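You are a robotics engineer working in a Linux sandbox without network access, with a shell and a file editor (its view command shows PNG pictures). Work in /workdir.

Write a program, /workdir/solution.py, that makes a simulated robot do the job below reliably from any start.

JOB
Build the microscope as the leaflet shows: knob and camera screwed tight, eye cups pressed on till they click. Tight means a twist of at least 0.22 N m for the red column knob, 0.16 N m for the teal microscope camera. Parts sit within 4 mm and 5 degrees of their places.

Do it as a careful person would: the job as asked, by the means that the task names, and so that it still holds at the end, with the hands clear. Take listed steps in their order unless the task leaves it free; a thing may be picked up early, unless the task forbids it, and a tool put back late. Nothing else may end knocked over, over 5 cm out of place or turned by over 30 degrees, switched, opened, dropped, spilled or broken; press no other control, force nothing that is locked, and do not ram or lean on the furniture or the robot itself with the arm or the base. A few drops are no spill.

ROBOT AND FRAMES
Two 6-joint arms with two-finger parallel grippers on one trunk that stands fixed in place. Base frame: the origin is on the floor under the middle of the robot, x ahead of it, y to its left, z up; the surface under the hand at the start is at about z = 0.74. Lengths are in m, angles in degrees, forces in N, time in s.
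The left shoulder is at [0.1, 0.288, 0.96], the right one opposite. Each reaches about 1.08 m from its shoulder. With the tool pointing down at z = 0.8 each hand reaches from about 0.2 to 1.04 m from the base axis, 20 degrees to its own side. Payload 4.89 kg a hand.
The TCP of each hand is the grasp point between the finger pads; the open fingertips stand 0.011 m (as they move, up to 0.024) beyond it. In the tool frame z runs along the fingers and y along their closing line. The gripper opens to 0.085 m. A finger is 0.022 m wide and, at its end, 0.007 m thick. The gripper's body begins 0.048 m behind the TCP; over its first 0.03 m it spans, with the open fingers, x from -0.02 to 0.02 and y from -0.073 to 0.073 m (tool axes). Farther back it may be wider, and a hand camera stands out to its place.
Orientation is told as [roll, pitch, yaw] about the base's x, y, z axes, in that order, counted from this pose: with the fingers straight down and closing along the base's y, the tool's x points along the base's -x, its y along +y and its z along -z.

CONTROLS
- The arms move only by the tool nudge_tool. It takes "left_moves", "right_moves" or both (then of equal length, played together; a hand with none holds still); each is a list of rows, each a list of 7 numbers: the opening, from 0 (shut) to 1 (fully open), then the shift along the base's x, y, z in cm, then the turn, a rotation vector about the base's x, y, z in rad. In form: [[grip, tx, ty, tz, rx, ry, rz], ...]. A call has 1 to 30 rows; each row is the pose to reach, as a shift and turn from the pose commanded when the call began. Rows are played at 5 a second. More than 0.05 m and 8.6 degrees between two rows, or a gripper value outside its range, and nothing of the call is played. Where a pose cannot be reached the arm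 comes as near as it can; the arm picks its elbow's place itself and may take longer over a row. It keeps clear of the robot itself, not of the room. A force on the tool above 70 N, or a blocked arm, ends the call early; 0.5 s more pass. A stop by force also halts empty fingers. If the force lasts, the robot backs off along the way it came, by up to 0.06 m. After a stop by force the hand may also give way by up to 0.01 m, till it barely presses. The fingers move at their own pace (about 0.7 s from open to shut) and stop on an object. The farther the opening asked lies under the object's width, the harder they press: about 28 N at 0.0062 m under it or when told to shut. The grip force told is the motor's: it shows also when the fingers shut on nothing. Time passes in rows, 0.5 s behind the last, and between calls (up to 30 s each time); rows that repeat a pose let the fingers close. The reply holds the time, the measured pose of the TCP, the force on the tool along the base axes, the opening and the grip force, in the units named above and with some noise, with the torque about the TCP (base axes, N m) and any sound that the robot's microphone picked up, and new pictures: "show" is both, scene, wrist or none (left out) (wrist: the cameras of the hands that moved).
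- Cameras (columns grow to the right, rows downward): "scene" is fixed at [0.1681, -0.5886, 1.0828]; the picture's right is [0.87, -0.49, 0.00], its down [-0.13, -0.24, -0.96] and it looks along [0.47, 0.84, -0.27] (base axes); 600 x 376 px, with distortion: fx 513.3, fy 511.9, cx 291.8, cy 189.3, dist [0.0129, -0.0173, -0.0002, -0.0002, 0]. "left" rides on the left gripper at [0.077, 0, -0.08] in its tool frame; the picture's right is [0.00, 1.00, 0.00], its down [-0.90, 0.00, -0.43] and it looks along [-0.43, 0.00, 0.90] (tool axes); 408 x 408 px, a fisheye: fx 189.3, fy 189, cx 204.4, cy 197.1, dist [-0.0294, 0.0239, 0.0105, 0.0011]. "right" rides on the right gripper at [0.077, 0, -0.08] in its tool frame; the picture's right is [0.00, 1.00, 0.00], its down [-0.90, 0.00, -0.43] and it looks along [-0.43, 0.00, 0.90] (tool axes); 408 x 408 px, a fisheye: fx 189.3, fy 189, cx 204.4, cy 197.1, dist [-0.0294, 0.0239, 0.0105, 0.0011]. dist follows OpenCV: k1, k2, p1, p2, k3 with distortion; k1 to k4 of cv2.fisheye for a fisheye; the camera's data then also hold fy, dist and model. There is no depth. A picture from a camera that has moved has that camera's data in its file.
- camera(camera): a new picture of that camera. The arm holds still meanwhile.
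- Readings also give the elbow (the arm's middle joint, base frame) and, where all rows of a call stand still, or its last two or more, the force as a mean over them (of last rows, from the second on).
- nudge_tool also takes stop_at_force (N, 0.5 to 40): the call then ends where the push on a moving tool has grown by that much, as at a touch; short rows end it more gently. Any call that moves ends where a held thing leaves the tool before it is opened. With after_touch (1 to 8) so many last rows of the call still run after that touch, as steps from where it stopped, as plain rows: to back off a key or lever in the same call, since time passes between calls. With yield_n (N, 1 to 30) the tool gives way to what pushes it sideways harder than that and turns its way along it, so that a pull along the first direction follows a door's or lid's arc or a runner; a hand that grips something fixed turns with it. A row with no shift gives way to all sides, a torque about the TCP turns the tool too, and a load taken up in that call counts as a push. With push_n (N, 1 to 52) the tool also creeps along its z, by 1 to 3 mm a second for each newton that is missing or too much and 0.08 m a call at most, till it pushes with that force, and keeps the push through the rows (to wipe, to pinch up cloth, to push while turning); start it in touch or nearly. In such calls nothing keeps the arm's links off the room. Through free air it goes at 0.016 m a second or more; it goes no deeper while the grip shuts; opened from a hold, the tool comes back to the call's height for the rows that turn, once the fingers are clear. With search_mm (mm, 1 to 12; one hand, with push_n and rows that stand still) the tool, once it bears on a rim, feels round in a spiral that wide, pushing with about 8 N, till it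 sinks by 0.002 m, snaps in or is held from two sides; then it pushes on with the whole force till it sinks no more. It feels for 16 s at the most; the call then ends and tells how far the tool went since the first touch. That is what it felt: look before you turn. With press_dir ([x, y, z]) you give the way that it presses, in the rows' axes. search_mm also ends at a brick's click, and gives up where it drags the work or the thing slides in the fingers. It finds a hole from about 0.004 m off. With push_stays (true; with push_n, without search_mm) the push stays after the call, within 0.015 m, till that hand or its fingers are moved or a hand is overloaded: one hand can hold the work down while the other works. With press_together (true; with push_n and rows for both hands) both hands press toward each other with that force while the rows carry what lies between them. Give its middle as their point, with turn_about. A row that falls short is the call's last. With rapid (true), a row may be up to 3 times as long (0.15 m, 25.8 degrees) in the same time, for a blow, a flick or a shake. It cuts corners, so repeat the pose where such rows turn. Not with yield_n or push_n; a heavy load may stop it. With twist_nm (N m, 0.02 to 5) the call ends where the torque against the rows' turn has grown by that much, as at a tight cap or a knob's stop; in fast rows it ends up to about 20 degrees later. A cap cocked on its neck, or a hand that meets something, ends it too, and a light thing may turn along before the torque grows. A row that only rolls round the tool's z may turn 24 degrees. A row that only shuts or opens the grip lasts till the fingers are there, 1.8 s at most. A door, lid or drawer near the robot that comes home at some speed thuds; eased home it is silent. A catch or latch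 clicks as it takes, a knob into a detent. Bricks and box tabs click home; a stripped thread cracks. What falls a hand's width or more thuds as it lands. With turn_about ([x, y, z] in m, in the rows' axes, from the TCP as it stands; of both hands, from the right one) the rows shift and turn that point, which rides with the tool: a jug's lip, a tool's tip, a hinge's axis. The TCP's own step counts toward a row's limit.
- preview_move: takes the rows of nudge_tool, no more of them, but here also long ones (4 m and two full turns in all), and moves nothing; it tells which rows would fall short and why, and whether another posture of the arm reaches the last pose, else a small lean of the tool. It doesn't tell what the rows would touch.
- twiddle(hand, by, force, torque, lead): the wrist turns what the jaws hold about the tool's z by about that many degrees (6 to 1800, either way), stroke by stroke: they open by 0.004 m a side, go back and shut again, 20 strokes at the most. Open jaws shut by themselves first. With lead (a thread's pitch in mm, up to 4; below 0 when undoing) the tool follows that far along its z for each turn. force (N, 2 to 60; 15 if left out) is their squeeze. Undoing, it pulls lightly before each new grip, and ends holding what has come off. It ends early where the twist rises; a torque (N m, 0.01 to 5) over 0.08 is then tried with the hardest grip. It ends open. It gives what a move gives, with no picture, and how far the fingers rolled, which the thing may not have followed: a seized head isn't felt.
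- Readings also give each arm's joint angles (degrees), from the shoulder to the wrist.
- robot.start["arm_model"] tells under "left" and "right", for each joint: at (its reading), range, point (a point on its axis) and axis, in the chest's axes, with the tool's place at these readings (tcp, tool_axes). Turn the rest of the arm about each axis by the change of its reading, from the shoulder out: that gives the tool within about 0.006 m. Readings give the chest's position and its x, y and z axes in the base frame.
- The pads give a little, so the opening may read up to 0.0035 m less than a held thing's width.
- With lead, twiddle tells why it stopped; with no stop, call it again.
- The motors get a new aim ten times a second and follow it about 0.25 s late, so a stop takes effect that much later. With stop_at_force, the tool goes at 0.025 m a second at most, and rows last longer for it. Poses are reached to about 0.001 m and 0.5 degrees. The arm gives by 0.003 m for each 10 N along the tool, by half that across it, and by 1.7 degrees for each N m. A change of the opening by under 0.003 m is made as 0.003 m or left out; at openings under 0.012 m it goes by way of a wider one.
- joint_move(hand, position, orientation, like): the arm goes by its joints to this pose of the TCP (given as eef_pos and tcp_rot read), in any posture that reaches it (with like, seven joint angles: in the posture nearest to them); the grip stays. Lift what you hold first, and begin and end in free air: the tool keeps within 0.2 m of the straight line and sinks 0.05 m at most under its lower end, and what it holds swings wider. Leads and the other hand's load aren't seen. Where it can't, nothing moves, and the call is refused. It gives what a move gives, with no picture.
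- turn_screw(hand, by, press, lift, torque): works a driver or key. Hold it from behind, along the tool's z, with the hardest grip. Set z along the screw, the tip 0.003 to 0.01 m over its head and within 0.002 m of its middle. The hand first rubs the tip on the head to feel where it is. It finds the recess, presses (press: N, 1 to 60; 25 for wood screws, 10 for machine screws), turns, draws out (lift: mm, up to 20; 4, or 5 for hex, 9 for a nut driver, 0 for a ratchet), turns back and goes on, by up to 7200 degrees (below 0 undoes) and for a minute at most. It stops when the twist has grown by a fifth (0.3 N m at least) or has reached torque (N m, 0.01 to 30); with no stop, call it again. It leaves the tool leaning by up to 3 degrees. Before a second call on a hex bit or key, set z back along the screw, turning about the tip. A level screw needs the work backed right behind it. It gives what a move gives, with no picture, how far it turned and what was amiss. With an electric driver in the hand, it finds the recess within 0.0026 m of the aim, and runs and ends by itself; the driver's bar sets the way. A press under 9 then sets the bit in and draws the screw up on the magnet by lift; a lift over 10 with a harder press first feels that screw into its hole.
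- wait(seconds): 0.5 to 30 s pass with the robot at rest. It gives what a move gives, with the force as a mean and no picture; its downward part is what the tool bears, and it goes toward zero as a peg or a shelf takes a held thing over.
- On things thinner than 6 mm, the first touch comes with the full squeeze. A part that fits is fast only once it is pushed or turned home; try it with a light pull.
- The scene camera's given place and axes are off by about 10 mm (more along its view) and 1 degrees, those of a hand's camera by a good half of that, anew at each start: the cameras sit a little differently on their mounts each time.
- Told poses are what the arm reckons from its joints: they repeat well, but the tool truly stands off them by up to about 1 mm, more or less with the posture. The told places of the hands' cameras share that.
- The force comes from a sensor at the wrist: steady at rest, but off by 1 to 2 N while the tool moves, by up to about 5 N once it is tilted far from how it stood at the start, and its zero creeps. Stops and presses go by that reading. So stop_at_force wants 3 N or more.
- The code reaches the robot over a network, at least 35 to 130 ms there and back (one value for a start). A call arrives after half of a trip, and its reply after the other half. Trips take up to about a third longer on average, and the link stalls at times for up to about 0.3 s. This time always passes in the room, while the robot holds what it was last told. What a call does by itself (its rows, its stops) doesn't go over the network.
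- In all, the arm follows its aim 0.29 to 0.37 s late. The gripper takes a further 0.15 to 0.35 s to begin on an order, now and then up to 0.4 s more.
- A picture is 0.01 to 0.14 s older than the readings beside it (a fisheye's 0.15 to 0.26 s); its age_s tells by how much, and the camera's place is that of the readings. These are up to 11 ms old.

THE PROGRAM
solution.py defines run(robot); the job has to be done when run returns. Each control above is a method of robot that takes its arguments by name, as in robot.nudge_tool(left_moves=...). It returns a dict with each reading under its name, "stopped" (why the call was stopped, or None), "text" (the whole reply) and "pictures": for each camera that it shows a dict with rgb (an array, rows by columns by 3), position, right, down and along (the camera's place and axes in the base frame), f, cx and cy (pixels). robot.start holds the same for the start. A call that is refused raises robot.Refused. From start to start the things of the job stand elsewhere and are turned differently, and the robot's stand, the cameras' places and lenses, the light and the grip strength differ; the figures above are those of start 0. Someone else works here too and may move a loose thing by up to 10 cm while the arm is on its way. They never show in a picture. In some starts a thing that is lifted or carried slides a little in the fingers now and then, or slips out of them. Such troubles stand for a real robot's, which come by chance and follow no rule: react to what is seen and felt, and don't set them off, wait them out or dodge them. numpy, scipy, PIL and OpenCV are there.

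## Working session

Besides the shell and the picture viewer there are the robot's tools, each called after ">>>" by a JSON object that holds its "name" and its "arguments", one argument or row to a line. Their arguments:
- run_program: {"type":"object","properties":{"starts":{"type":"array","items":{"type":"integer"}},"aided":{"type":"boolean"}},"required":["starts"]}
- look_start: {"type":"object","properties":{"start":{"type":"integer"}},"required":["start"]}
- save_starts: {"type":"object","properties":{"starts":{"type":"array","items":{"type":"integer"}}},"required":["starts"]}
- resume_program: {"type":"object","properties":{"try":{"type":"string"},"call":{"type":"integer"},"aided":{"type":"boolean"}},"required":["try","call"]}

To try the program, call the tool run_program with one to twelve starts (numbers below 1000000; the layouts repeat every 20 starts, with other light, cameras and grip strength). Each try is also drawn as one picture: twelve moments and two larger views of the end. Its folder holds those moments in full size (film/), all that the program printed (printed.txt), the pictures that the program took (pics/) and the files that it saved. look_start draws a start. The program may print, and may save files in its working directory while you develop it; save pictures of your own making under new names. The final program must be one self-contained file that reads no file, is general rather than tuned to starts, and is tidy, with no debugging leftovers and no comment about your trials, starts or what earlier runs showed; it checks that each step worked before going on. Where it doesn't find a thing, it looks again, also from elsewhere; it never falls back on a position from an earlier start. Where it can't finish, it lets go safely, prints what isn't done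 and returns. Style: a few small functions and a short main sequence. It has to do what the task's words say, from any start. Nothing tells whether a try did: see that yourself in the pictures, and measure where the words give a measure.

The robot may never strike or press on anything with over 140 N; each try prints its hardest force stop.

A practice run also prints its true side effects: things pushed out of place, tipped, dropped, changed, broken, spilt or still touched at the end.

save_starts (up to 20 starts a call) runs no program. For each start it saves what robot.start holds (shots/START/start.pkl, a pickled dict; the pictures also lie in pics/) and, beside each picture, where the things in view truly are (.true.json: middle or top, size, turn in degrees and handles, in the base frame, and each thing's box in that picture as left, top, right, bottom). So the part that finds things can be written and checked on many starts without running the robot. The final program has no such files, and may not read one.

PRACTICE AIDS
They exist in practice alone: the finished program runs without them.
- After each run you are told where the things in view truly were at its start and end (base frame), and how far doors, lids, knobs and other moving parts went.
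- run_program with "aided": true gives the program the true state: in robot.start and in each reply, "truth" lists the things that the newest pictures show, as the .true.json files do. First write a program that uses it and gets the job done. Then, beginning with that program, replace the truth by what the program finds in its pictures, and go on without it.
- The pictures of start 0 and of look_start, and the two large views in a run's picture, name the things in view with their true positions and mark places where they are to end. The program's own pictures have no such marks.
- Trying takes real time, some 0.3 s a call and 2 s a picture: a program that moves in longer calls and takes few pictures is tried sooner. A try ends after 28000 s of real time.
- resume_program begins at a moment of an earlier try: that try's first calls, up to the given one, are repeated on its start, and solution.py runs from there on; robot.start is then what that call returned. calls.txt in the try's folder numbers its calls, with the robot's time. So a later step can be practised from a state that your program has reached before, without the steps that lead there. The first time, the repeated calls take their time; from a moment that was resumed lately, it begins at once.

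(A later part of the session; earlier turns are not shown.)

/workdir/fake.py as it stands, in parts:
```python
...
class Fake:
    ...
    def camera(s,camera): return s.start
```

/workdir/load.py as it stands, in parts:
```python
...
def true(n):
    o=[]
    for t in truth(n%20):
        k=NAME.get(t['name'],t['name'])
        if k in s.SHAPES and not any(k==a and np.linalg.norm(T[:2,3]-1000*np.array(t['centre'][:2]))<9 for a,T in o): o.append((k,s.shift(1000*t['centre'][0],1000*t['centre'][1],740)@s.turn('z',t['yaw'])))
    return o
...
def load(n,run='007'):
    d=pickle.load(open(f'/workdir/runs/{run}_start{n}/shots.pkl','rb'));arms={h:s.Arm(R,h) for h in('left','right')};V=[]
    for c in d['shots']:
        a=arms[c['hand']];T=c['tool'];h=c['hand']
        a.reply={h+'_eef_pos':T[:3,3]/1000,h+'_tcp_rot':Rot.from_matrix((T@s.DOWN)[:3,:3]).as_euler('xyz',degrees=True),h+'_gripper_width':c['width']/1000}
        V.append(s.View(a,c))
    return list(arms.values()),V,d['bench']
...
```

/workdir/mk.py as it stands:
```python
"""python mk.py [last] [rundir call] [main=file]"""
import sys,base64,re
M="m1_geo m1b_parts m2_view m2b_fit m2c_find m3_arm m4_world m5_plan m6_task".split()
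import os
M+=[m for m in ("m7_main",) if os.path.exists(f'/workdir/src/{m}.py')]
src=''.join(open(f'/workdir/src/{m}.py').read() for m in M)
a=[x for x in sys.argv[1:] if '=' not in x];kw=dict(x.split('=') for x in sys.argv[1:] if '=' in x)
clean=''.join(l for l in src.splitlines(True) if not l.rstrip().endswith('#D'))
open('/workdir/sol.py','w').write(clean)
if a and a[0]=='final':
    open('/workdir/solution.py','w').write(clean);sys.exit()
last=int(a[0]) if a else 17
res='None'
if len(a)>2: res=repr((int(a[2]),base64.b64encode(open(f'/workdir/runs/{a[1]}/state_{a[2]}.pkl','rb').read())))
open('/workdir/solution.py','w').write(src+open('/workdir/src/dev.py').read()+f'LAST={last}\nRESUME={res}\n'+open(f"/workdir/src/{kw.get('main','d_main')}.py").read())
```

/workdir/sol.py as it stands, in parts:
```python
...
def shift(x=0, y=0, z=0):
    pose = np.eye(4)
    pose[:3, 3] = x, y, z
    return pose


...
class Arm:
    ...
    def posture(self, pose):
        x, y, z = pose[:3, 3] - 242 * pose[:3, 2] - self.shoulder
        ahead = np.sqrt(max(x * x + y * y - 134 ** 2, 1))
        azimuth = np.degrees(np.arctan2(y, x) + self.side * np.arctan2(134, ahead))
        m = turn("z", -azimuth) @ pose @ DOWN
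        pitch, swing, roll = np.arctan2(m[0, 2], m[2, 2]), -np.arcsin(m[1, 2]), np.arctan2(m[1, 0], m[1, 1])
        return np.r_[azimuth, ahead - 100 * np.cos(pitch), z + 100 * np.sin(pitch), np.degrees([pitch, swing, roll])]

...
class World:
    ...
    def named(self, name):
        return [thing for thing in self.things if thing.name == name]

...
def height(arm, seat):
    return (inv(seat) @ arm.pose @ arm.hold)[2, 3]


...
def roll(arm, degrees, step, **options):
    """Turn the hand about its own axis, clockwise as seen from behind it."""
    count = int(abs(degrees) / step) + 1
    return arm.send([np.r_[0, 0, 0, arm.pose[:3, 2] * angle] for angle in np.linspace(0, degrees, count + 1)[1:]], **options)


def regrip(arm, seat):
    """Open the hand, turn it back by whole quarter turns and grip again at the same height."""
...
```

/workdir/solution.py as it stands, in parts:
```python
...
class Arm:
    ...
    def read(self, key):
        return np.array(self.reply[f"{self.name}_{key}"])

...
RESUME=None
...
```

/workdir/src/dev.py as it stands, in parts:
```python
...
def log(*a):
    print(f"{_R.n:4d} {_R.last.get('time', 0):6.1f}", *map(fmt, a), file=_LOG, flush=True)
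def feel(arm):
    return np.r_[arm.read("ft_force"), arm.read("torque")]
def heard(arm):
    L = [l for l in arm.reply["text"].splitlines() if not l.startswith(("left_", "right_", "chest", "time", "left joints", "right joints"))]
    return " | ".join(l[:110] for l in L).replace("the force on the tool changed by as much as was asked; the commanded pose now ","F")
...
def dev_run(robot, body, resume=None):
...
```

View /workdir/v/leaf0.png

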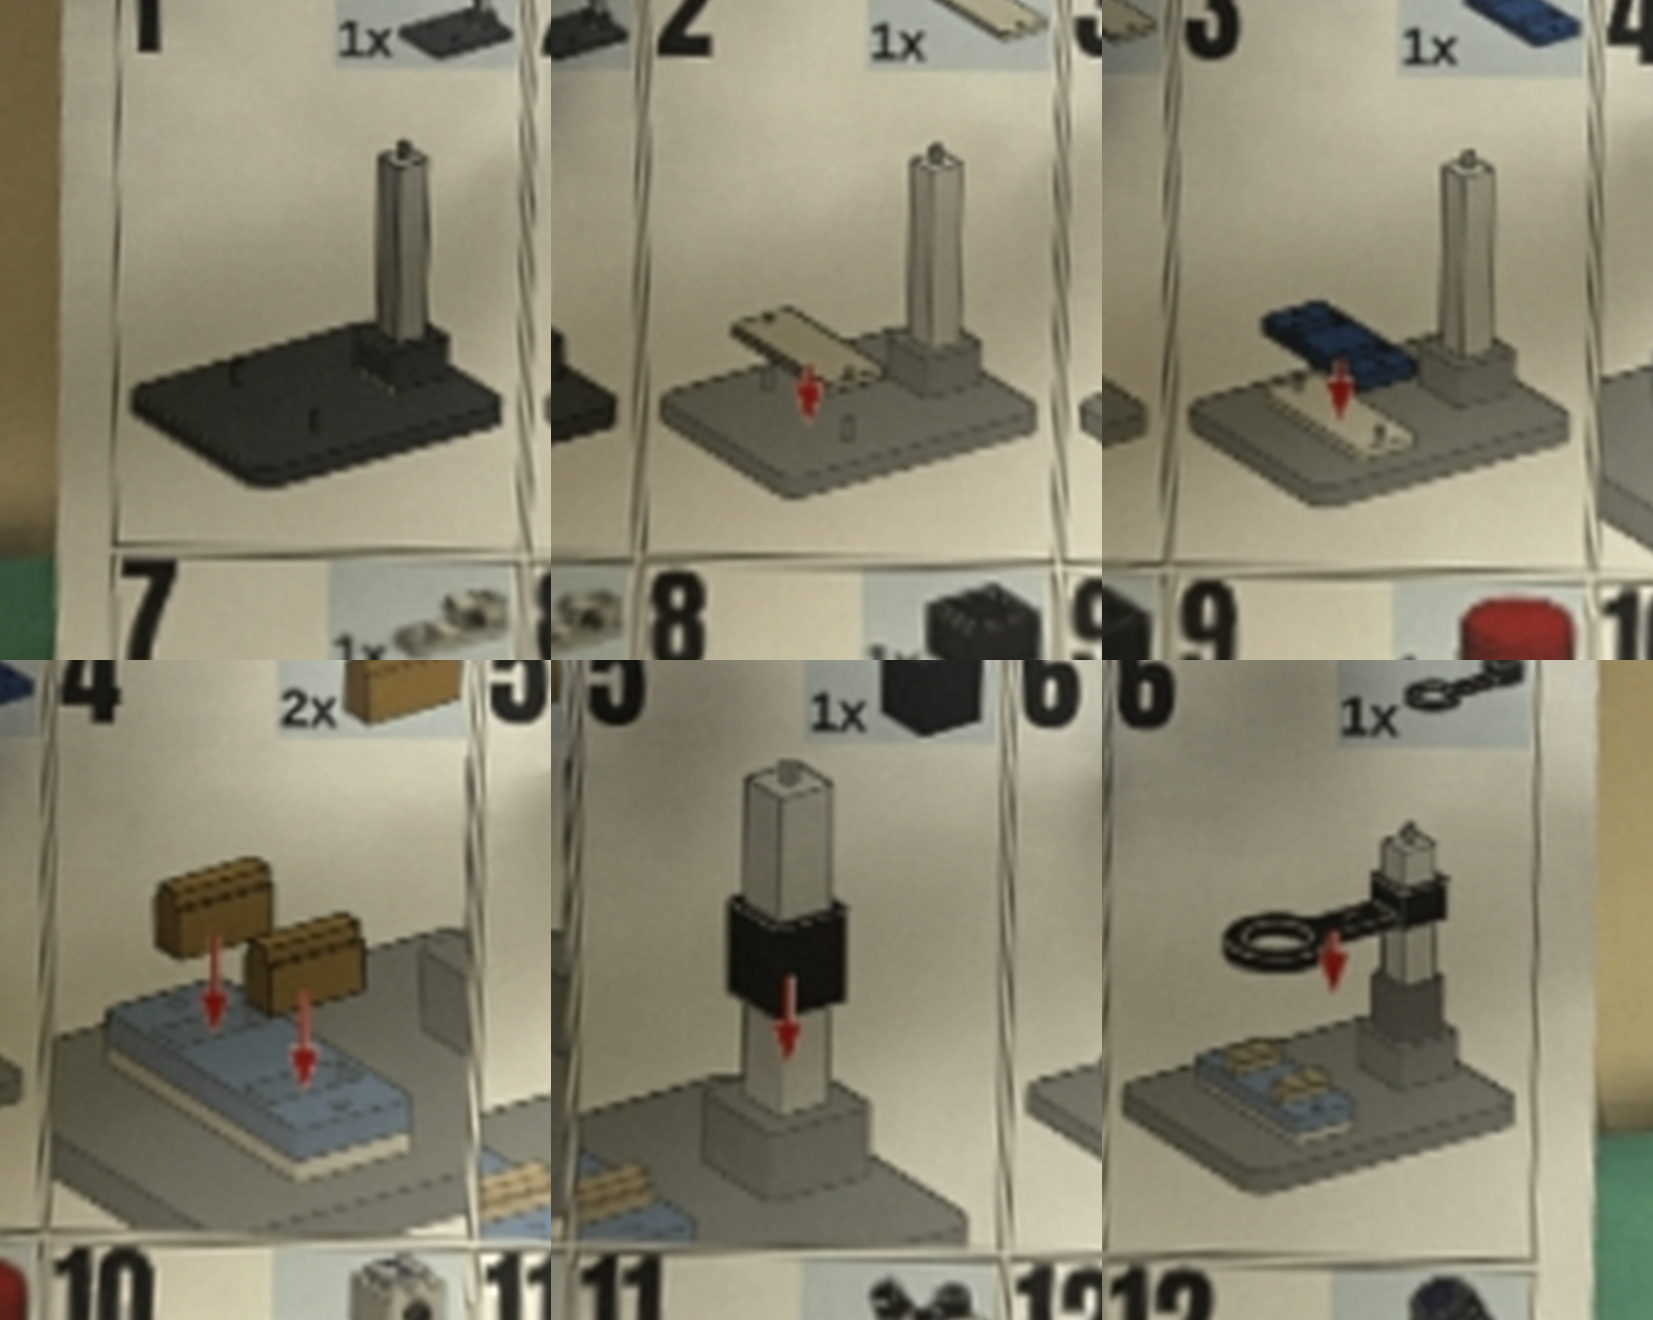

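View /workdir/start0/pics/000_scene.png

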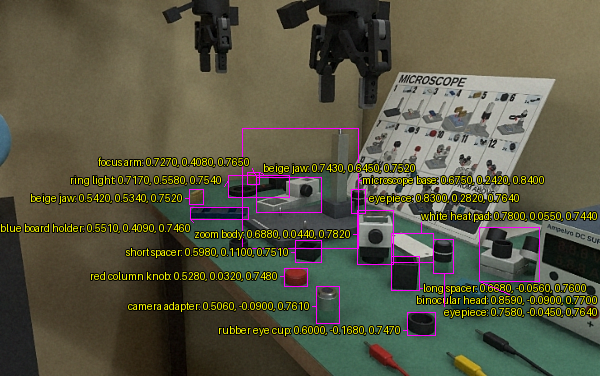

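```bash
cd /workdir && ls runs/011_start111 runs/012_start111 runs/010_start111; cat runs/011_start111/log.txt | cut -c1-220 | tail -150
```

```text
runs/010_start111:
calls.txt
film
film.png
log.txt
pics
printed.txt
snaps.pkl
solution.py
state_104.pkl
state_115.pkl
state_121.pkl
state_134.pkl
state_140.pkl
state_151.pkl
state_157.pkl
state_168.pkl
state_174.pkl
state_185.pkl
state_190.pkl
state_202.pkl
state_35.pkl
state_47.pkl
state_53.pkl
state_64.pkl
state_70.pkl
state_81.pkl
state_87.pkl
state_98.pkl
views.pkl

runs/011_start111:
calls.txt
film
film.png
log.txt
pics
printed.txt
snaps.pkl
solution.py
state_333.pkl
state_346.pkl
state_353.pkl
state_364.pkl
state_368.pkl
state_379.pkl
state_383.pkl
state_394.pkl
state_398.pkl
state_409.pkl
state_420.pkl
state_431.pkl
state_442.pkl
state_453.pkl
state_457.pkl
state_468.pkl
state_520.pkl

runs/012_start111:
calls.txt
film
film.png
log.txt
pics
printed.txt
snaps.pkl
solution.py
state_122.pkl
state_133.pkl
state_190.pkl
state_37.pkl
state_48.pkl
state_63.pkl
state_74.pkl
state_78.pkl
state_89.pkl
views.pkl
 330  612.5 regrip 164.37 33.60 [0.40 -1.30 -0.70 0.17 0.08 0.04]
 333  616.1 released 0.19 [0.14 0.01 0.00 -0.01 0.01 -0.00]
 333  616.1 CHECKPOINT ==== zoom body
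 333  616.1 plan 0.56 [0.00 0.00 69.92 0.00 0.00 0.00] 56
 336  625.5 before grasp 0.69 [0.09 0.28 0.00 0.00 0.00 -1.00]
 338  630.1 reached [0.16 0.20 -0.68 -0.00 -0.30 0.08]
 339  632.4 gripped 56.40 [43.40] [-0.20 -0.80 2.20 0.14 0.08 0.01] [0.16 0.10 -0.88 -0.10 -0.10 0.08]
 341  633.9 hold free 0.59 [-1.16 0.11 0.60 0.09 0.31 -0.11] 56.40 [0.30 -0.20 -4.90 0.03 0.05 0.01]
 341  633.9 hold flat 0.56 [-0.77 0.18 -0.00 -0.00 -0.00 -0.00]
 344  642.6 hold free 0.63 [-0.57 0.20 -0.20 0.04 0.46 -0.15] 56.40 [-0.10 -0.60 -4.40 0.11 0.02 0.01]
 344  642.6 hold flat 0.58 [-0.64 0.21 0.00 -0.00 0.00 -0.00]
 344  642.6 stack 0.57 [-1.09 -0.70 0.00 -0.00 -0.00 -0.40]
 344  642.6 host 0.71 [-1.19 -0.94 0.00 -0.00 -0.00 -0.51]
 346  645.9 CHECKPOINT aimed
 347  648.0 lower 29 at [0.73 -0.81 29.22 -0.04 -0.27 0.01] [0.40 -1.40 -4.50 0.19 0.07 0.02] 
 348  650.1 lower -3 at [0.08 -0.74 16.12 -0.24 -0.07 -0.09] [0.70 -0.90 -3.20 0.08 0.15 0.00] stopped in row 7 (left hand): Fli
 349  654.1 search [-0.66 -0.57 -0.68 -0.44 0.13 -0.18] [0.90 -1.10 -3.10 0.17 0.12 0.02] the left tool went since the first touch: [-0.0004, -0.0004, -0.0165] | stopped in row 3 (left hand): it sank and bears again, or 
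 350  655.6 lower -3 at [-0.66 -0.69 -0.88 -0.54 0.13 -0.18] [0.40 -1.00 2.60 0.14 0.14 0.04] 
 353  659.2 released 0.74 [-0.22 0.07 -0.04 -0.01 0.04 0.52]
 353  659.2 CHECKPOINT ==== head
 353  659.2 plan 0.25 [0.00 22.00 26.92 0.00 0.00 90.00] 56
 355  664.2 before grasp 0.74 [-0.70 0.48 0.00 0.00 0.00 -0.11]
 357  668.9 reached [0.08 0.90 -0.18 -0.31 -0.27 -0.26]
 358  670.9 gripped 55.90 [43.50] [-0.30 -2.00 -0.20 0.20 0.00 0.01] [-0.02 1.00 -0.38 -0.31 -0.27 -0.26]
 360  672.4 hold free 0.65 [0.21 -0.07 0.14 -0.06 0.44 -0.20] 55.90 [0.50 -0.10 -4.40 0.07 0.05 0.01]
 360  672.4 hold flat 0.63 [0.31 -0.11 -0.00 0.00 0.00 -0.00]
 362  678.0 hold free 0.51 [0.21 -0.08 0.19 -0.10 0.38 -0.21] 55.90 [0.50 -1.00 -4.00 0.16 0.03 0.03]
 362  678.0 hold flat 0.50 [0.15 -0.15 -0.00 0.00 0.00 -0.00]
 362  678.0 stack 0.63 [0.19 0.09 -0.00 0.00 0.00 0.24]
 362  678.0 host 0.79 [0.02 0.17 -0.00 0.00 0.00 0.24]
 364  681.2 CHECKPOINT aimed
 365  685.2 lower -3 at [0.11 -0.16 0.26 -0.01 0.44 -0.21] [1.00 -0.70 -2.60 0.11 0.06 0.02] stopped in row 17 (left hand): Fl
 368  688.4 released 0.61 [0.14 -0.31 -0.17 0.11 -0.14 0.10]
 368  688.4 CHECKPOINT ==== eyepiece
 368  688.4 plan 0.00 [0.00 0.00 46.71 0.00 0.00 0.00] 30
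 370  692.7 before grasp 0.52 [-0.87 0.79 0.00 0.00 0.00 0.00]
 372  697.3 reached [0.29 -0.17 0.21 -0.23 -0.34 0.17]
 373  699.0 gripped 29.50 [44.10] [0.70 -1.50 0.00 0.21 0.12 0.02] [0.19 -0.17 0.01 -0.23 -0.34 0.17]
 375  700.5 hold free 0.47 [-0.41 0.46 0.58 -0.02 -0.55 -0.00] 29.50 [0.30 -1.40 -1.00 0.22 0.05 0.01]
 375  700.5 hold flat 0.51 [-0.32 0.39 0.00 0.00 0.00 -0.00]
 377  705.2 hold free 0.46 [-0.47 0.30 0.55 -0.03 -0.32 -0.00] 29.50 [0.20 -0.40 -1.40 0.10 -0.03 0.07]
 377  705.2 hold flat 0.46 [-0.13 0.25 0.00 -0.00 -0.00 -0.00]
 377  705.2 stack 0.56 [0.37 -0.79 0.01 -0.00 0.00 0.04]
 377  705.2 host 0.54 [0.24 -0.76 0.01 -0.00 0.00 0.02]
 379  708.8 CHECKPOINT aimed
 380  714.7 lower -3 at [0.56 0.32 -0.32 -0.27 -0.31 0.05] [-2.60 -1.40 4.40 -0.01 0.02 0.02] 
 383  718.3 released 0.53 [0.56 -0.07 0.01 -0.04 0.14 0.00]
 383  718.3 CHECKPOINT ==== eyepiece
 383  718.3 plan 1.64 [3.08 0.00 48.26 0.00 10.00 0.00] 30
 385  724.1 before grasp 0.66 [-0.48 0.99 0.00 0.00 0.00 -0.00]
 387  728.7 reached [-0.63 -0.29 -0.84 -0.00 -0.00 -0.04]
 388  730.4 gripped 30.00 [43.50] [0.70 -0.90 -0.30 0.10 0.06 -0.01] [-0.43 -0.69 -0.54 0.03 0.09 -0.04]
 390  731.9 hold free 0.40 [1.99 0.99 -0.50 -0.02 -2.42 0.00] 30.00 [0.90 -1.10 -1.30 0.15 0.16 0.00]
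 390  731.9 hold flat 0.36 [0.75 0.81 -0.00 -0.00 0.00 -0.00]
 392  737.0 hold free 0.40 [0.44 0.97 0.68 -0.02 0.11 0.00] 30.00 [0.80 -0.70 -1.40 0.11 0.10 0.04]
 392  737.0 hold flat 0.38 [0.71 0.61 0.00 -0.00 -0.00 -0.00]
 392  737.0 stack 0.51 [0.24 0.22 -0.00 0.00 -0.00 -0.25]
 392  737.0 host 0.50 [-0.51 0.60 -0.00 0.00 -0.00 -0.47]
 394  740.4 CHECKPOINT aimed
 395  746.3 lower -3 at [0.24 -0.55 -0.73 -0.22 -0.02 0.25] [-3.30 0.70 3.60 -0.01 -0.03 0.01] 
 398  750.1 released 0.54 [0.28 0.32 -0.01 -0.07 0.02 -0.00]
 398  750.1 CHECKPOINT ==== eye cup
 398  750.1 plan 1.02 [0.00 0.00 25.34 0.00 0.00 0.00] 34
 400  754.2 before grasp 0.77 [-0.08 0.51 0.00 0.00 0.00 -0.00]
 402  758.8 reached [0.01 0.01 -0.56 -0.19 0.05 -0.20]
 403  760.7 gripped 29.30 [4.00] [0.20 -1.50 -0.70 0.22 0.03 0.03] [0.21 -0.09 -0.56 -0.10 0.03 -0.20]
 405  762.0 hold free 0.06 [-0.80 0.06 -0.16 -0.00 0.32 -0.00] 28.10 [0.50 -1.10 -0.80 0.16 0.08 0.02]
 405  762.0 hold flat 0.09 [-0.22 -0.09 -0.00 0.00 -0.00 0.00]
 407  766.0 hold free 0.29 [0.34 -0.05 0.19 0.01 -1.31 0.00] 28.10 [0.10 0.10 -0.40 0.03 -0.01 0.02]
 407  766.0 hold flat 0.26 [0.01 -0.16 0.00 0.00 -0.00 0.00]
 407  766.0 stack 0.55 [-0.13 -0.44 0.00 0.03 -0.01 0.05]
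 407  766.0 host 0.34 [-0.25 -0.31 0.00 0.03 -0.01 0.05]
 409  769.4 CHECKPOINT aimed
 410  772.9 lower -1 at [0.08 -0.08 -0.47 -0.02 0.15 -0.30] [0.10 -0.60 -1.30 0.13 -0.05 0.07] 
 413  776.1 released 0.34 [0.19 -0.82 0.02 0.01 -0.01 0.00]
 415  781.9 press 8 [-0.10 0.12 5.64] [-0.40 -0.10 -0.70 0.08 -0.07 0.05] 
 416  783.0 press 15 [-0.01 0.10 5.59] [-0.20 0.10 -0.60 0.04 -0.06 0.04] 
 417  784.1 press 25 [-0.11 -0.46 4.27] [-0.30 -0.10 -0.40 0.11 -0.04 0.08] 
 418  785.4 press 35 [-0.25 0.77 5.37] [-0.20 -0.70 -0.90 0.12 -0.07 0.07] 
 420  787.2 CHECKPOINT ==== eye cup
 420  787.2 plan 1.03 [0.00 0.00 25.34 0.00 0.00 0.00] 34
 422  793.0 before grasp 0.72 [-0.50 -0.61 0.00 0.00 0.00 0.00]
 424  797.6 reached [0.08 0.91 -0.26 0.17 -0.10 0.20]
 425  800.0 gripped 29.50 [4.30] [0.40 -0.90 -0.30 0.13 0.07 0.02] [0.18 0.71 0.04 0.09 -0.05 0.20]
 427  801.8 hold free 0.18 [-0.78 0.56 0.12 -0.02 0.57 0.00] 28.30 [0.60 -0.60 -0.40 0.10 0.10 0.01]
 427  801.8 hold flat 0.14 [-0.20 0.06 0.00 -0.00 0.00 0.00]
 429  808.6 hold free 0.24 [1.48 -0.42 -0.36 0.01 0.29 -0.00] 28.30 [-0.10 -0.60 -1.00 0.11 -0.07 0.08]
 429  808.6 hold flat 0.24 [1.15 -0.49 0.00 -0.00 -0.00 0.00]
 429  808.6 stack 0.53 [0.31 0.16 -0.11 -0.05 0.03 -0.10]
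 429  808.6 host 0.46 [0.07 0.16 -0.11 -0.05 0.03 -0.10]
 431  812.2 CHECKPOINT aimed
 432  815.5 lower -1 at [-0.19 0.22 -0.09 0.17 0.04 0.04] [-0.90 0.20 0.80 0.04 -0.06 0.03] 
 435  818.8 released 0.28 [-0.32 -0.44 -0.02 0.03 -0.01 0.00]
 437  824.7 press 8 [1.08 -0.57 4.13] [0.10 0.00 -0.70 0.04 -0.01 0.04] 
 438  825.8 press 15 [1.12 -0.59 4.22] [0.10 0.20 -0.70 0.00 -0.03 0.00] 
 439  826.9 press 25 [1.61 -0.77 5.08] [-0.70 0.60 -0.60 -0.01 -0.08 -0.01] 
 440  828.0 press 35 [1.21 -0.42 4.22] [-0.40 0.00 -0.70 0.03 -0.09 0.03] 
 442  829.7 CHECKPOINT ==== adapter
 442  829.7 plan 0.00 [0.00 0.00 46.68 0.00 0.00 0.00] 30.30
 444  835.5 before grasp 0.66 [0.07 -0.62 0.00 0.00 0.00 0.01]
 446  840.1 reached [0.48 0.01 -0.82 0.08 -0.06 -0.15]
 447  841.8 gripped 29.50 [43.40] [0.10 -0.90 0.40 0.14 0.05 0.01] [0.48 0.11 -0.82 0.08 -0.06 -0.15]
 449  843.3 hold free 0.73 [0.21 -0.03 -0.19 0.04 -0.39 0.00] 29.50 [0.70 -0.70 -0.80 0.13 0.12 0.00]
 449  843.3 hold flat 0.73 [0.01 -0.03 -0.00 -0.00 0.00 0.00]
 451  847.8 hold free 0.78 [0.08 -0.05 -0.08 0.01 0.00 0.00] 29.50 [0.40 -1.10 -1.00 0.17 0.07 0.01]
 451  847.8 hold flat 0.77 [0.02 -0.05 -0.00 -0.00 0.00 -0.00]
 451  847.8 stack 0.41 [-0.04 0.37 -0.01 0.00 -0.00 -0.31]
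 451  847.8 host 0.69 [0.01 0.68 -0.01 0.00 -0.00 -0.20]
 453  851.4 CHECKPOINT aimed
 454  857.3 lower -3 at [0.19 0.44 0.30 -0.25 -0.00 0.12] [-1.10 -0.80 6.30 0.24 0.03 0.04] 
 457  860.9 released 0.59 [-0.03 -0.19 -0.03 0.01 0.03 -0.00]
 457  860.9 CHECKPOINT ==== camera
 457  860.9 plan 0.02 [0.00 0.00 45.92 0.00 0.00 0.00] 37.80
 459  865.0 before grasp 0.50 [-0.35 -0.27 0.00 0.00 0.00 0.73]
 461  869.6 reached [-0.53 0.27 0.22 -0.07 0.21 0.35]
 462  871.4 gripped 37.90 [44.10] [-0.30 -0.40 1.60 0.15 0.07 0.02] [-0.53 0.37 0.12 -0.07 0.21 0.35]
 464  872.8 hold free 0.85 [-0.45 0.59 -0.00 -0.01 1.31 0.01] 37.90 [0.60 -1.20 -1.30 0.19 0.09 0.01]
 464  872.8 hold flat 0.79 [0.21 0.60 0.00 -0.00 -0.00 -0.00]
 466  877.4 hold free 0.67 [1.02 0.34 -0.28 0.01 -1.02 0.01] 37.90 [0.80 -0.50 -1.40 0.07 0.13 0.02]
 466  877.4 hold flat 0.60 [0.34 0.35 0.00 0.00 0.00 0.00]
 466  877.4 stack 0.41 [-0.39 0.01 0.01 -0.00 0.00 -0.09]
 466  877.4 host 0.66 [-0.16 -0.02 0.01 -0.00 0.00 -0.09]
 468  881.2 CHECKPOINT aimed
 469  883.2 lower -1 at [0.18 0.06 3.31 0.09 0.07 0.19] [0.60 -1.10 0.10 0.17 0.15 0.03] stopped in row 7 (left hand): Fli
 470  887.1 stroke [0.94 0.15 3.02 -0.42 0.50 -164.31] -160.65 [-2.30 -2.10 3.00 -0.07 0.21 0.05] 
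 473  894.8 regrip 109.37 37.90 [0.30 -0.10 -0.80 0.03 0.09 0.01]
 474  902.2 stroke [1.80 0.24 1.21 0.04 0.43 -163.51] -159.85 [-2.00 1.10 4.40 0.20 0.24 0.06] 
 477  909.7 regrip 110.26 37.90 [0.20 -1.00 -0.40 0.16 0.06 0.01]
 478  917.8 stroke [1.62 0.58 -0.89 -0.39 0.36 -163.71] -160.16 [-0.40 -0.40 2.50 0.23 0.10 0.02] 
 481  924.8 regrip 109.50 37.90 [0.20 -1.10 -0.20 0.18 0.07 0.01]
 482  932.5 stroke [2.01 -0.43 -2.41 -0.75 -0.12 -163.10] -159.67 [-1.10 -1.10 4.90 0.21 0.00 0.03] 
 485  939.6 regrip 110.23 37.90 [0.50 -1.10 -0.30 0.19 0.07 0.01]
 486  947.4 stroke [1.84 0.19 -4.40 -0.48 -0.08 -163.71] -160.30 [-0.50 -0.80 4.90 0.23 0.02 0.04] 
 489  954.5 regrip 110.30 37.90 [0.50 -1.10 0.00 0.18 0.07 0.02]
 490  961.5 stroke [1.29 -0.15 -6.09 -0.39 0.36 -163.91] -160.26 [-1.00 -0.50 5.70 0.13 0.03 0.06] 
 493  969.3 regrip 109.89 37.90 [-0.10 -1.20 -0.50 0.20 0.00 0.01]
 494  976.2 stroke [1.15 0.13 -7.59 -0.43 0.65 -163.91] -160.18 [0.10 -0.20 3.60 0.13 0.05 0.05] 
 497  983.3 regrip 109.95 37.90 [-0.40 -0.90 -0.50 0.17 -0.03 0.01]
 498  991.4 stroke [1.31 0.01 -9.09 -0.43 0.65 -163.71] -159.96 [-1.50 -0.20 2.80 0.28 0.15 0.05] 
 501  998.5 regrip 110.13 37.90 [-0.40 -1.20 -0.10 0.16 -0.05 0.02]
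 502 1005.3 stroke [1.34 0.08 -10.29 -0.68 0.32 -163.91] -160.33 [-0.70 0.10 3.30 0.08 0.08 0.03] 
 505 1012.4 regrip 109.91 37.90 [0.50 -0.80 -1.10 0.13 0.10 0.01]
 506 1019.7 stroke [1.31 0.18 -11.59 -0.27 0.53 -163.81] -160.12 [-0.10 -0.60 2.90 0.16 0.00 0.06] 
 509 1026.4 regrip 110.34 37.90 [-0.40 -0.90 -0.30 0.10 0.06 0.02]
 510 1034.5 stroke [1.65 0.22 -12.59 -0.15 0.69 -163.91] -160.15 [0.30 -0.80 2.90 0.18 0.10 0.02] 
 513 1041.0 regrip 109.89 37.90 [0.20 -0.90 -0.40 0.15 0.04 0.01]
 514 1047.1 stroke [1.33 0.21 -13.49 -0.25 0.38 -163.91] -160.28 [-1.20 0.90 4.50 0.15 0.02 0.02] 
 517 1054.0 regrip 110.09 37.90 [-0.50 -0.10 -0.20 0.02 0.00 0.00]
 520 1057.4 released 0.29 [0.54 -0.23 0.01 0.04 0.05 -0.06]
 520 1057.4 CHECKPOINT end
```

```bash
cd /workdir && cat runs/012_start111/log.txt | cut -c1-200 | sed -n 20,140p; cat runs/012_start111/printed.txt | tail -30; tail -5 runs/012_start111/calls.txt
```

```text
  37  116.6 CHECKPOINT ==== eye cup
  37  116.6 plan 0.02 [0.00 12.50 32.99 0.00 0.00 0.00] 8.50
  39  119.1 before grasp 0.75 [0.16 0.23 0.00 0.00 0.00 0.00]
  41  123.7 reached [-0.40 -0.62 0.29 -0.34 -0.12 -0.29]
  42  125.4 gripped 5.50 [42.50] [-0.10 0.20 0.10 -0.09 0.01 0.00] [-0.40 -0.52 0.09 -0.34 -0.12 -0.29]
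  44  126.7 hold free 0.13 [-0.40 0.33 -0.84 -0.02 -0.42 -0.00] 5.50 [-0.30 0.10 -0.60 -0.03 -0.05 -0.02]
  44  126.7 hold flat 0.13 [-0.36 0.19 0.00 -0.00 0.00 -0.00]
  46  128.8 hold free 0.57 [-1.93 0.51 1.29 -0.00 0.01 -0.00] 7.70 [0.10 -0.40 -0.60 0.03 0.01 0.00]
  46  128.8 hold flat 0.58 [-1.34 0.71 -0.00 -0.00 -0.00 0.00]
  46  128.8 stack 0.49 [0.30 -0.03 0.00 0.00 0.00 -0.00]
  48  131.4 CHECKPOINT aimed
  49  134.5 lower -1 at [0.57 -0.06 1.58 0.10 0.00 0.24] [0.60 0.00 1.30 -0.02 0.05 0.00] stopped in row 12 (left hand): Fl
  52  137.7 released 0.67 [-0.97 0.31 -0.03 -0.02 -0.04 -0.00]
  55  143.9 press 5 [0.02 -0.13 3.59] [0.20 -0.10 1.00 -0.02 0.03 0.00] stopped in row 12 (left hand): Fl
  56  145.9 press 10 [0.72 -0.06 3.29] [0.30 -0.10 1.00 0.00 0.03 0.01] stopped in row 7 (left hand): Fli
  57  148.3 press 15 [0.63 -0.17 2.59] [0.60 0.10 -0.50 -0.03 0.07 0.00] heard: snap | stopped in row 9 (left hand): Fli
  58  151.3 press 22 [1.65 -0.38 2.29] [0.60 -0.90 2.50 0.03 0.07 0.00] stopped in row 12 (left hand): Fl
  59  154.8 press 30 [1.43 -1.31 3.59] [-0.30 -2.70 7.60 -0.23 0.12 0.01] stopped in row 14 (left hand): Fl
  63  159.3 CHECKPOINT ==== adapter
  63  159.3 plan 0.00 [0.00 0.00 46.68 0.00 0.00 0.00] 30.30
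  65  162.8 before grasp 0.64 [1.17 1.38 0.00 0.00 0.00 0.01]
  67  167.4 reached [-0.40 -0.04 0.08 0.28 0.05 0.25]
  68  169.1 gripped 29.50 [43.90] [0.50 -0.20 -0.50 -0.01 0.07 0.01] [-0.40 -0.04 -0.12 0.28 0.06 0.05]
  70  170.6 hold free 0.79 [-0.14 0.45 -0.37 -0.06 -0.53 0.00] 29.50 [0.70 0.50 -1.50 -0.09 0.09 -0.01]
  70  170.6 hold flat 0.78 [-0.51 0.47 -0.00 -0.00 -0.00 0.00]
  72  174.8 hold free 0.74 [0.09 0.44 -0.71 -0.01 -0.31 0.00] 29.50 [0.00 0.10 -0.70 -0.03 0.01 0.00]
  72  174.8 hold flat 0.74 [-0.47 0.44 0.00 0.00 0.00 0.00]
  72  174.8 stack 0.72 [0.23 0.05 0.00 0.00 0.00 0.16]
  74  177.7 CHECKPOINT aimed
  75  184.1 lower -3 at [-0.22 -0.35 0.40 0.00 0.20 -0.22] [0.30 0.10 0.70 -0.01 -0.02 0.00] stopped in row 27 (left hand): Fl
  78  187.1 released 0.77 [-0.25 -0.10 -0.02 0.00 -0.03 0.00]
  78  187.1 CHECKPOINT ==== camera
  78  187.1 plan 0.02 [0.00 0.00 45.92 0.00 0.00 0.00] 37.80
  80  190.3 before grasp 0.50 [0.61 -0.95 0.00 0.00 0.00 -1.85]
  82  194.8 reached [0.31 0.17 -0.48 0.07 -0.07 0.06]
  83  196.6 gripped 37.90 [44.00] [0.00 -0.10 0.00 0.03 0.03 0.02] [0.31 0.17 -0.68 0.07 -0.07 0.06]
  85  198.0 hold free 0.85 [-0.05 0.11 0.07 -0.00 1.25 -0.01] 37.90 [0.10 0.00 -0.80 -0.01 0.00 -0.01]
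  85  198.0 hold flat 0.76 [0.64 0.06 0.00 0.00 0.00 -0.00]
  87  201.2 hold free 0.71 [-0.96 0.12 0.01 -0.01 3.53 0.01] 37.90 [-0.20 0.00 -1.60 0.00 -0.04 0.01]
  87  201.2 hold flat 0.63 [0.74 0.02 0.00 -0.00 0.00 0.00]
  87  201.2 stack 0.69 [0.34 -0.31 0.00 0.00 -0.00 -0.00]
  89  204.1 CHECKPOINT aimed
  90  206.4 lower -1 at [0.08 0.21 3.32 -0.30 -0.07 -0.49] [0.30 0.30 0.60 0.01 0.00 0.00] stopped in row 9 (left hand): Fli
  91  209.9 stroke [0.02 -0.23 3.22 -0.24 -0.57 -158.09] -159.92 [-2.00 1.90 3.20 0.24 0.24 0.04] 
  94  216.8 regrip 110.05 37.90 [-0.20 0.00 -0.30 0.00 0.02 0.00]
  95  222.1 stroke [1.35 -0.29 3.03 -0.27 -1.15 -158.28] -160.26 [0.30 0.90 4.10 0.11 -0.02 0.03] 
  98  229.3 regrip 110.28 37.90 [0.40 0.00 -0.40 -0.02 0.06 0.00]
  99  234.7 stroke [0.81 -0.40 2.32 -0.15 -0.27 -158.29] -160.03 [-0.10 0.20 3.40 -0.05 0.01 0.03] 
 102  241.6 regrip 109.95 37.90 [0.00 0.40 0.30 -0.08 -0.02 -0.02]
 103  246.9 stroke [0.96 0.11 2.62 -0.26 -0.43 -158.29] -160.11 [0.30 0.80 2.40 0.11 -0.05 0.03] 
 106  253.0 regrip 110.06 37.90 [0.50 -0.60 -1.10 0.03 -0.04 0.00]
 107  258.2 stroke [2.63 0.63 2.13 0.15 -0.35 -158.29] -160.11 [1.60 0.50 2.80 0.25 -0.14 0.03] 
 110  264.9 regrip 109.80 37.90 [0.50 -0.40 -0.80 0.05 0.05 0.00]
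 111  270.2 stroke [1.59 0.13 1.72 -0.26 -0.43 -158.29] -160.11 [-0.10 0.20 3.00 0.04 0.01 0.02] 
 114  276.6 regrip 110.26 37.90 [0.40 0.00 -1.00 -0.01 0.04 -0.01]
 115  280.5 pushed 10 1.13 65.44 [1.50 -0.80 10.00 0.17 0.08 0.04] 37.90 
 116  284.4 pushed 20 0.93 20.42 [-2.30 -0.60 21.30 0.17 0.22 0.04] 37.90 
 117  288.3 pushed 30 0.63 -24.65 [-1.30 -1.60 27.70 -0.07 0.18 0.05] 37.90 
 118  292.2 pushed 40 -9.76 -69.50 [-6.00 -0.80 36.20 -0.04 0.39 0.06] 37.90 
 119  296.1 pushed 40 -21.04 -114.44 [-4.80 -0.40 36.90 0.20 0.14 0.06] 37.90 
 122  300.4 released 0.19 [0.33 0.12 0.02 -0.03 0.04 -0.02]
 122  300.4 CHECKPOINT ==== knob
 122  300.4 plan 0.00 [0.00 0.00 26.38 0.00 0.00 0.00] 33.60
 124  304.6 before grasp 0.86 [0.11 -0.22 0.00 0.00 0.00 -0.00]
 126  309.2 reached [-0.33 0.06 -0.22 0.01 0.22 0.21]
 127  310.7 gripped 33.60 [43.80] [0.50 -0.10 -0.50 0.01 0.04 0.02] [-0.33 0.26 -0.22 0.06 0.31 0.21]
 129  311.9 hold free 0.72 [0.23 0.28 -0.33 -0.01 0.56 0.00] 33.60 [-0.10 0.10 -0.30 -0.02 -0.04 -0.01]
 129  311.9 hold flat 0.71 [0.22 0.30 0.00 -0.00 0.00 -0.00]
 131  316.2 hold free 0.73 [0.09 0.30 -0.59 -0.01 1.44 0.00] 33.60 [0.60 -0.70 -0.50 0.09 0.07 0.01]
 131  316.2 hold flat 0.70 [0.23 0.34 0.00 0.00 0.00 0.00]
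 131  316.2 stack 0.54 [-0.01 -0.10 0.00 0.00 0.00 0.04]
 133  319.0 CHECKPOINT aimed
 134  321.1 lower -1 at [-0.34 0.28 7.80 0.10 -0.10 -0.38] [-1.50 -0.80 -0.50 0.01 0.07 -0.01] stopped in row 7 (left hand): Fli
 135  324.6 stroke [0.83 -0.34 7.10 0.56 0.21 -166.18] -159.64 [-4.80 -0.30 2.80 -0.01 0.16 0.05] 
 138  331.5 regrip 110.14 33.60 [2.20 1.90 -0.60 0.02 0.00 -0.04]
 139  337.6 stroke [1.36 -0.42 5.41 1.20 -0.16 -166.97] -160.52 [0.00 -0.10 2.10 0.04 -0.02 0.04] 
 142  344.4 regrip 109.64 33.60 [1.80 0.60 -0.30 0.04 0.03 -0.02]
 143  349.7 stroke [1.32 -0.27 4.51 0.61 -0.22 -166.28] -159.89 [0.50 0.30 3.40 0.15 0.16 0.03] 
 146  356.3 regrip 110.21 33.60 [-3.60 1.60 -0.50 -0.02 0.11 0.00]
 147  361.6 stroke [1.02 -0.35 3.11 1.16 0.13 -166.67] -160.13 [-2.20 -2.10 3.20 0.04 0.24 0.04] 
 150  368.9 regrip 110.03 33.60 [0.30 0.10 -0.30 -0.03 0.03 -0.03]
 151  374.2 stroke [1.47 -0.10 2.41 1.03 -0.03 -166.57] -160.12 [2.10 2.00 3.90 0.15 0.16 0.02] 
 154  381.3 regrip 109.94 33.60 [0.80 0.20 -0.40 -0.01 0.07 -0.01]
 155  386.6 stroke [1.35 -0.22 1.40 0.44 0.05 -166.68] -160.23 [0.50 -0.60 4.30 0.09 0.19 0.04] 
 158  393.7 regrip 110.21 33.60 [0.20 -0.70 -0.20 0.09 0.06 -0.02]
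 159  399.1 stroke [1.28 -0.28 0.00 0.69 0.37 -166.68] -160.10 [0.30 -0.50 2.90 0.05 0.04 0.03] 
 162  405.7 regrip 109.88 33.60 [0.30 -0.20 -0.80 0.02 0.06 -0.01]
 163  411.8 stroke [1.13 -0.09 -0.80 0.40 0.34 -166.48] -159.95 [0.10 -0.50 2.00 0.06 0.04 0.04] 
 166  418.3 regrip 110.04 33.60 [0.30 -0.40 0.00 0.03 0.07 -0.03]
 167  420.7 stroke [-0.68 -0.07 -1.49 -0.18 0.69 13.02] 19.48 [0.50 -0.40 -0.20 0.02 0.10 -0.17] stopped in row 10 (left hand): the torque grew by the amount asked; the commanded pose is now the measu
 170  425.8 regrip 109.92 33.60 [-0.10 -0.80 -0.30 0.06 0.07 -0.02]
 171  426.8 tight 0.15 -1.49 108.73 [0.60 -0.30 0.00 0.07 0.09 -0.16] 33.60 stopped in row 2 (left hand): the torque grew by the amount asked; the commanded pose is now the measured one
 174  431.5 regrip 109.20 33.60 [0.50 -0.60 0.40 0.09 0.10 -0.03]
 175  432.7 tight 0.20 -1.39 106.11 [0.30 -0.20 -0.50 0.05 0.06 -0.22] 33.60 stopped in row 3 (left hand): the torque grew by the amount asked; the commanded pose is now the measured one
 178  436.8 regrip 106.71 33.60 [0.40 -0.30 -0.20 0.04 0.04 -0.02]
 179  438.1 tight 0.25 -1.29 102.92 [0.20 -0.50 -0.40 0.09 0.02 -0.15] 33.60 stopped in row 3 (left hand): the torque grew by the amount asked; the commanded pose is now the measured one
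 182  443.0 regrip 103.32 33.60 [-0.10 -0.70 -0.60 0.11 -0.03 -0.04]
 183  445.8 tight 0.30 -1.19 93.25 [-0.10 -0.60 -0.30 0.14 0.00 -0.30] 33.60 stopped in row 7 (left hand): the torque grew by the amount asked; the commanded pose is now the measured one
 186  450.4 regrip 93.75 33.60 [0.10 -1.00 -0.50 0.16 0.01 0.00]
 187  451.5 tight 0.30 -1.09 92.24 [0.00 0.00 -0.40 0.05 0.01 -0.31] 33.60 stopped in row 3 (left hand): the torque grew by the amount asked; the commanded pose is now the measured one
 190  454.9 released 0.69 [0.32 0.09 0.03 -0.01 0.04 0.00]
 190  454.9 CHECKPOINT end
calls 190 cpu 52
186 450.4 s nudge_tool
187 451.5 s nudge_tool
188 453.2 s nudge_tool
189 454.9 s nudge_tool
190 455.0 s camera
```

View /workdir/v/leaf2.png

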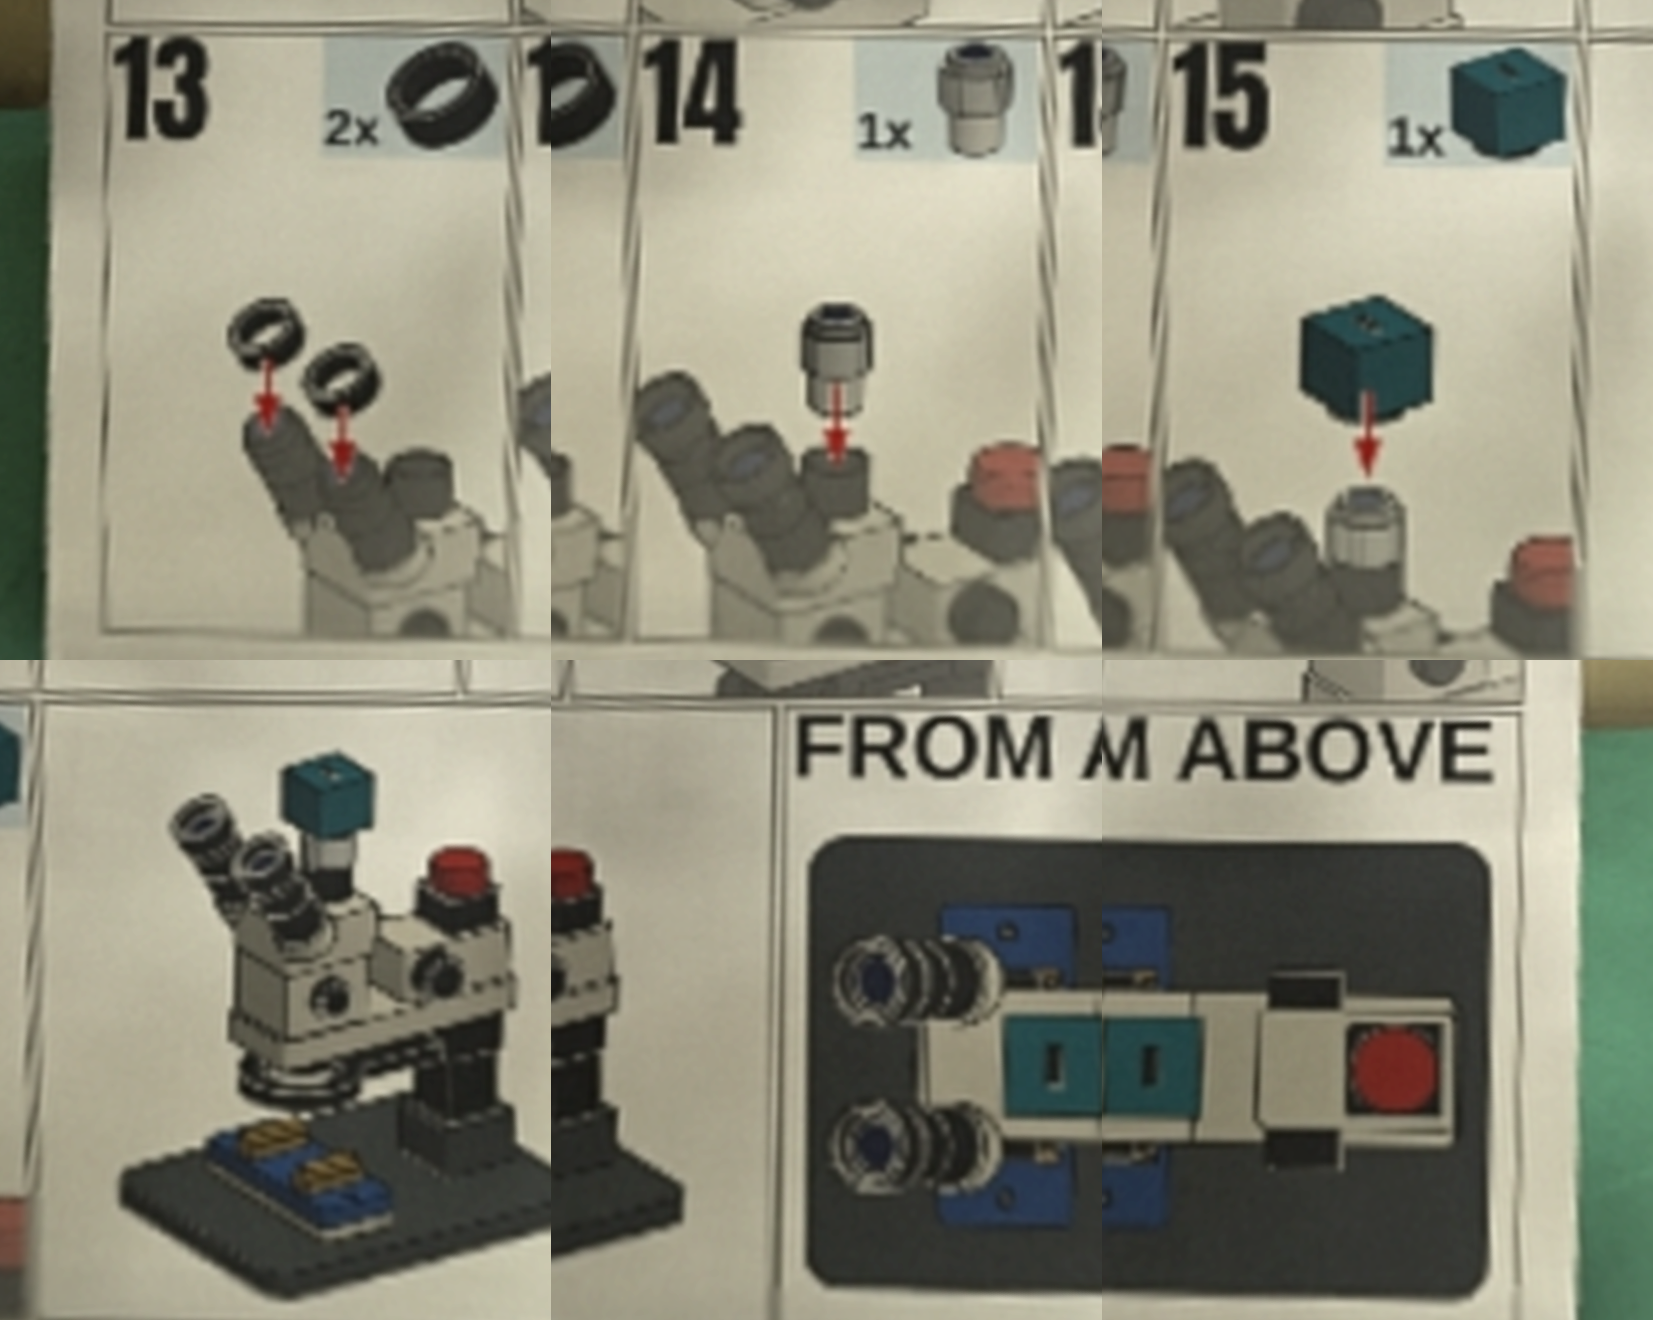

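```bash
cd /workdir && cp runs/012_start111/state_89.pkl runs/012_start111/state_114.pkl && cat > src/d_cam.py <<'EOF'
def yaws(robot):
    out = {}
    for c in ("scene", "left"):
        for t in robot.camera(camera=c).get("truth") or []:
            if "camera" in t["name"] or "head" in t["name"]:
                out[t["name"][-7:]] = (round(t["centre"][2] * 1000, 1), t["yaw"])
    return out
def body(robot, world):
    arm = world.builder
    seat = min(world.named("adapter"), key=lambda t: 0).pose @ shift(z=37.3)
    log(yaws(robot))
    for stroke in range(4):
        roll(arm, min(arm.posture(arm.pose)[5] + 160, 330), 12, push_n=3, twist_nm=0.15)
        log("stroke", height(arm, seat), arm.posture(arm.pose)[5], feel(arm), heard(arm), yaws(robot))
        regrip(arm, seat)
    for push in (10, 10, 20, 20, 20, 27, 27, 27, 27):
        roll(arm, 15, 2, push_n=push)
        log("pushed", push, height(arm, seat), arm.posture(arm.pose)[5], feel(arm), arm.width, heard(arm), yaws(robot))
def run(robot):
    dev_run(robot, body, RESUME)
EOF
python mk.py 17 012_start111 114 main=d_cam && python - <<'EOF'
import json
print(json.load(open('/workdir/shots/0/pics/000_scene.true.json'))[:2] if True else '')
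EOF
ls shots/0 shots/0/pics
```

```text
shots/0:
pics
start.pkl

shots/0/pics:
000_left.json
000_left.png
000_left.true.json
000_right.json
000_right.png
000_right.true.json
000_scene.json
000_scene.png
000_scene.true.jsonTraceback (most recent call last):
  File "<stdin>", line 2, in <module>
KeyError: slice(None, 2, None)
```

```bash
cd /workdir && head -c 1200 shots/0/pics/000_scene.true.json; cat tr.py
```

```text
{"time_s": 0.0, "things": [{"name": "microscope base", "centre": [0.675, 0.242, 0.84], "size": [0.17, 0.22, 0.2], "yaw": -90.0, "tilt": 0, "foot_top_z": [0.74, 0.94], "box": [242, 128, 358, 248]}, {"name": "white heat pad", "centre": [0.78, 0.055, 0.744], "size": [0.12, 0.05, 0.008], "yaw": -96.0, "tilt": 0, "foot_top_z": [0.74, 0.748], "box": [391, 233, 433, 262]}, {"name": "blue board holder", "centre": [0.551, 0.409, 0.746], "size": [0.12, 0.05, 0.012], "yaw": -31.0, "tilt": 0, "foot_top_z": [0.74, 0.752], "box": [190, 207, 248, 219]}, {"name": "beige jaw", "centre": [0.743, 0.645, 0.752], "size": [0.016, 0.04, 0.025], "yaw": 121.0, "tilt": 0, "foot_top_z": [0.74, 0.765], "box": [247, 172, 259, 184]}, {"name": "beige jaw", "centre": [0.542, 0.534, 0.752], "size": [0.016, 0.04, 0.025], "yaw": -46.0, "tilt": 0, "foot_top_z": [0.74, 0.765], "box": [189, 189, 203, 204]}, {"name": "long spacer", "centre": [0.668, -0.056, 0.76], "size": [0.036, 0.036, 0.04], "yaw": -36.0, "tilt": 0, "foot_top_z": [0.74, 0.78], "box": [391, 256, 419, 290]}, {"name": "ring light", "centre": [0.717, 0.558, 0.754], "size": [0.072, 0.166, 0.028], "yaw": -84.0, "tilt": 0, "foot_top_z": [0.74, 0.768], "box":import json,pickle
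def truth(s):
    T={}
    for c in ['scene','left','right']:
        for t in json.load(open(f'/workdir/shots/{s}/pics/000_{c}.true.json'))['things']:
            T[(t['name'],tuple(t['centre']))]=t
    return list(T.values())
```

```bash
cd /workdir && python - <<'EOF'
s=open('src/d_cam.py').read()
s=s.replace('''        for t in robot.camera(camera=c).get("truth") or []:
''','''        T = robot.camera(camera=c).get("truth") or []
        for t in (T.get("things", []) if isinstance(T, dict) else T):
''')
open('src/d_cam.py','w').write(s)
EOF
python mk.py 17 012_start111 114 main=d_cam; python -c "import ast;ast.parse(open('/workdir/solution.py').read())"
```

```text
(no output)
```

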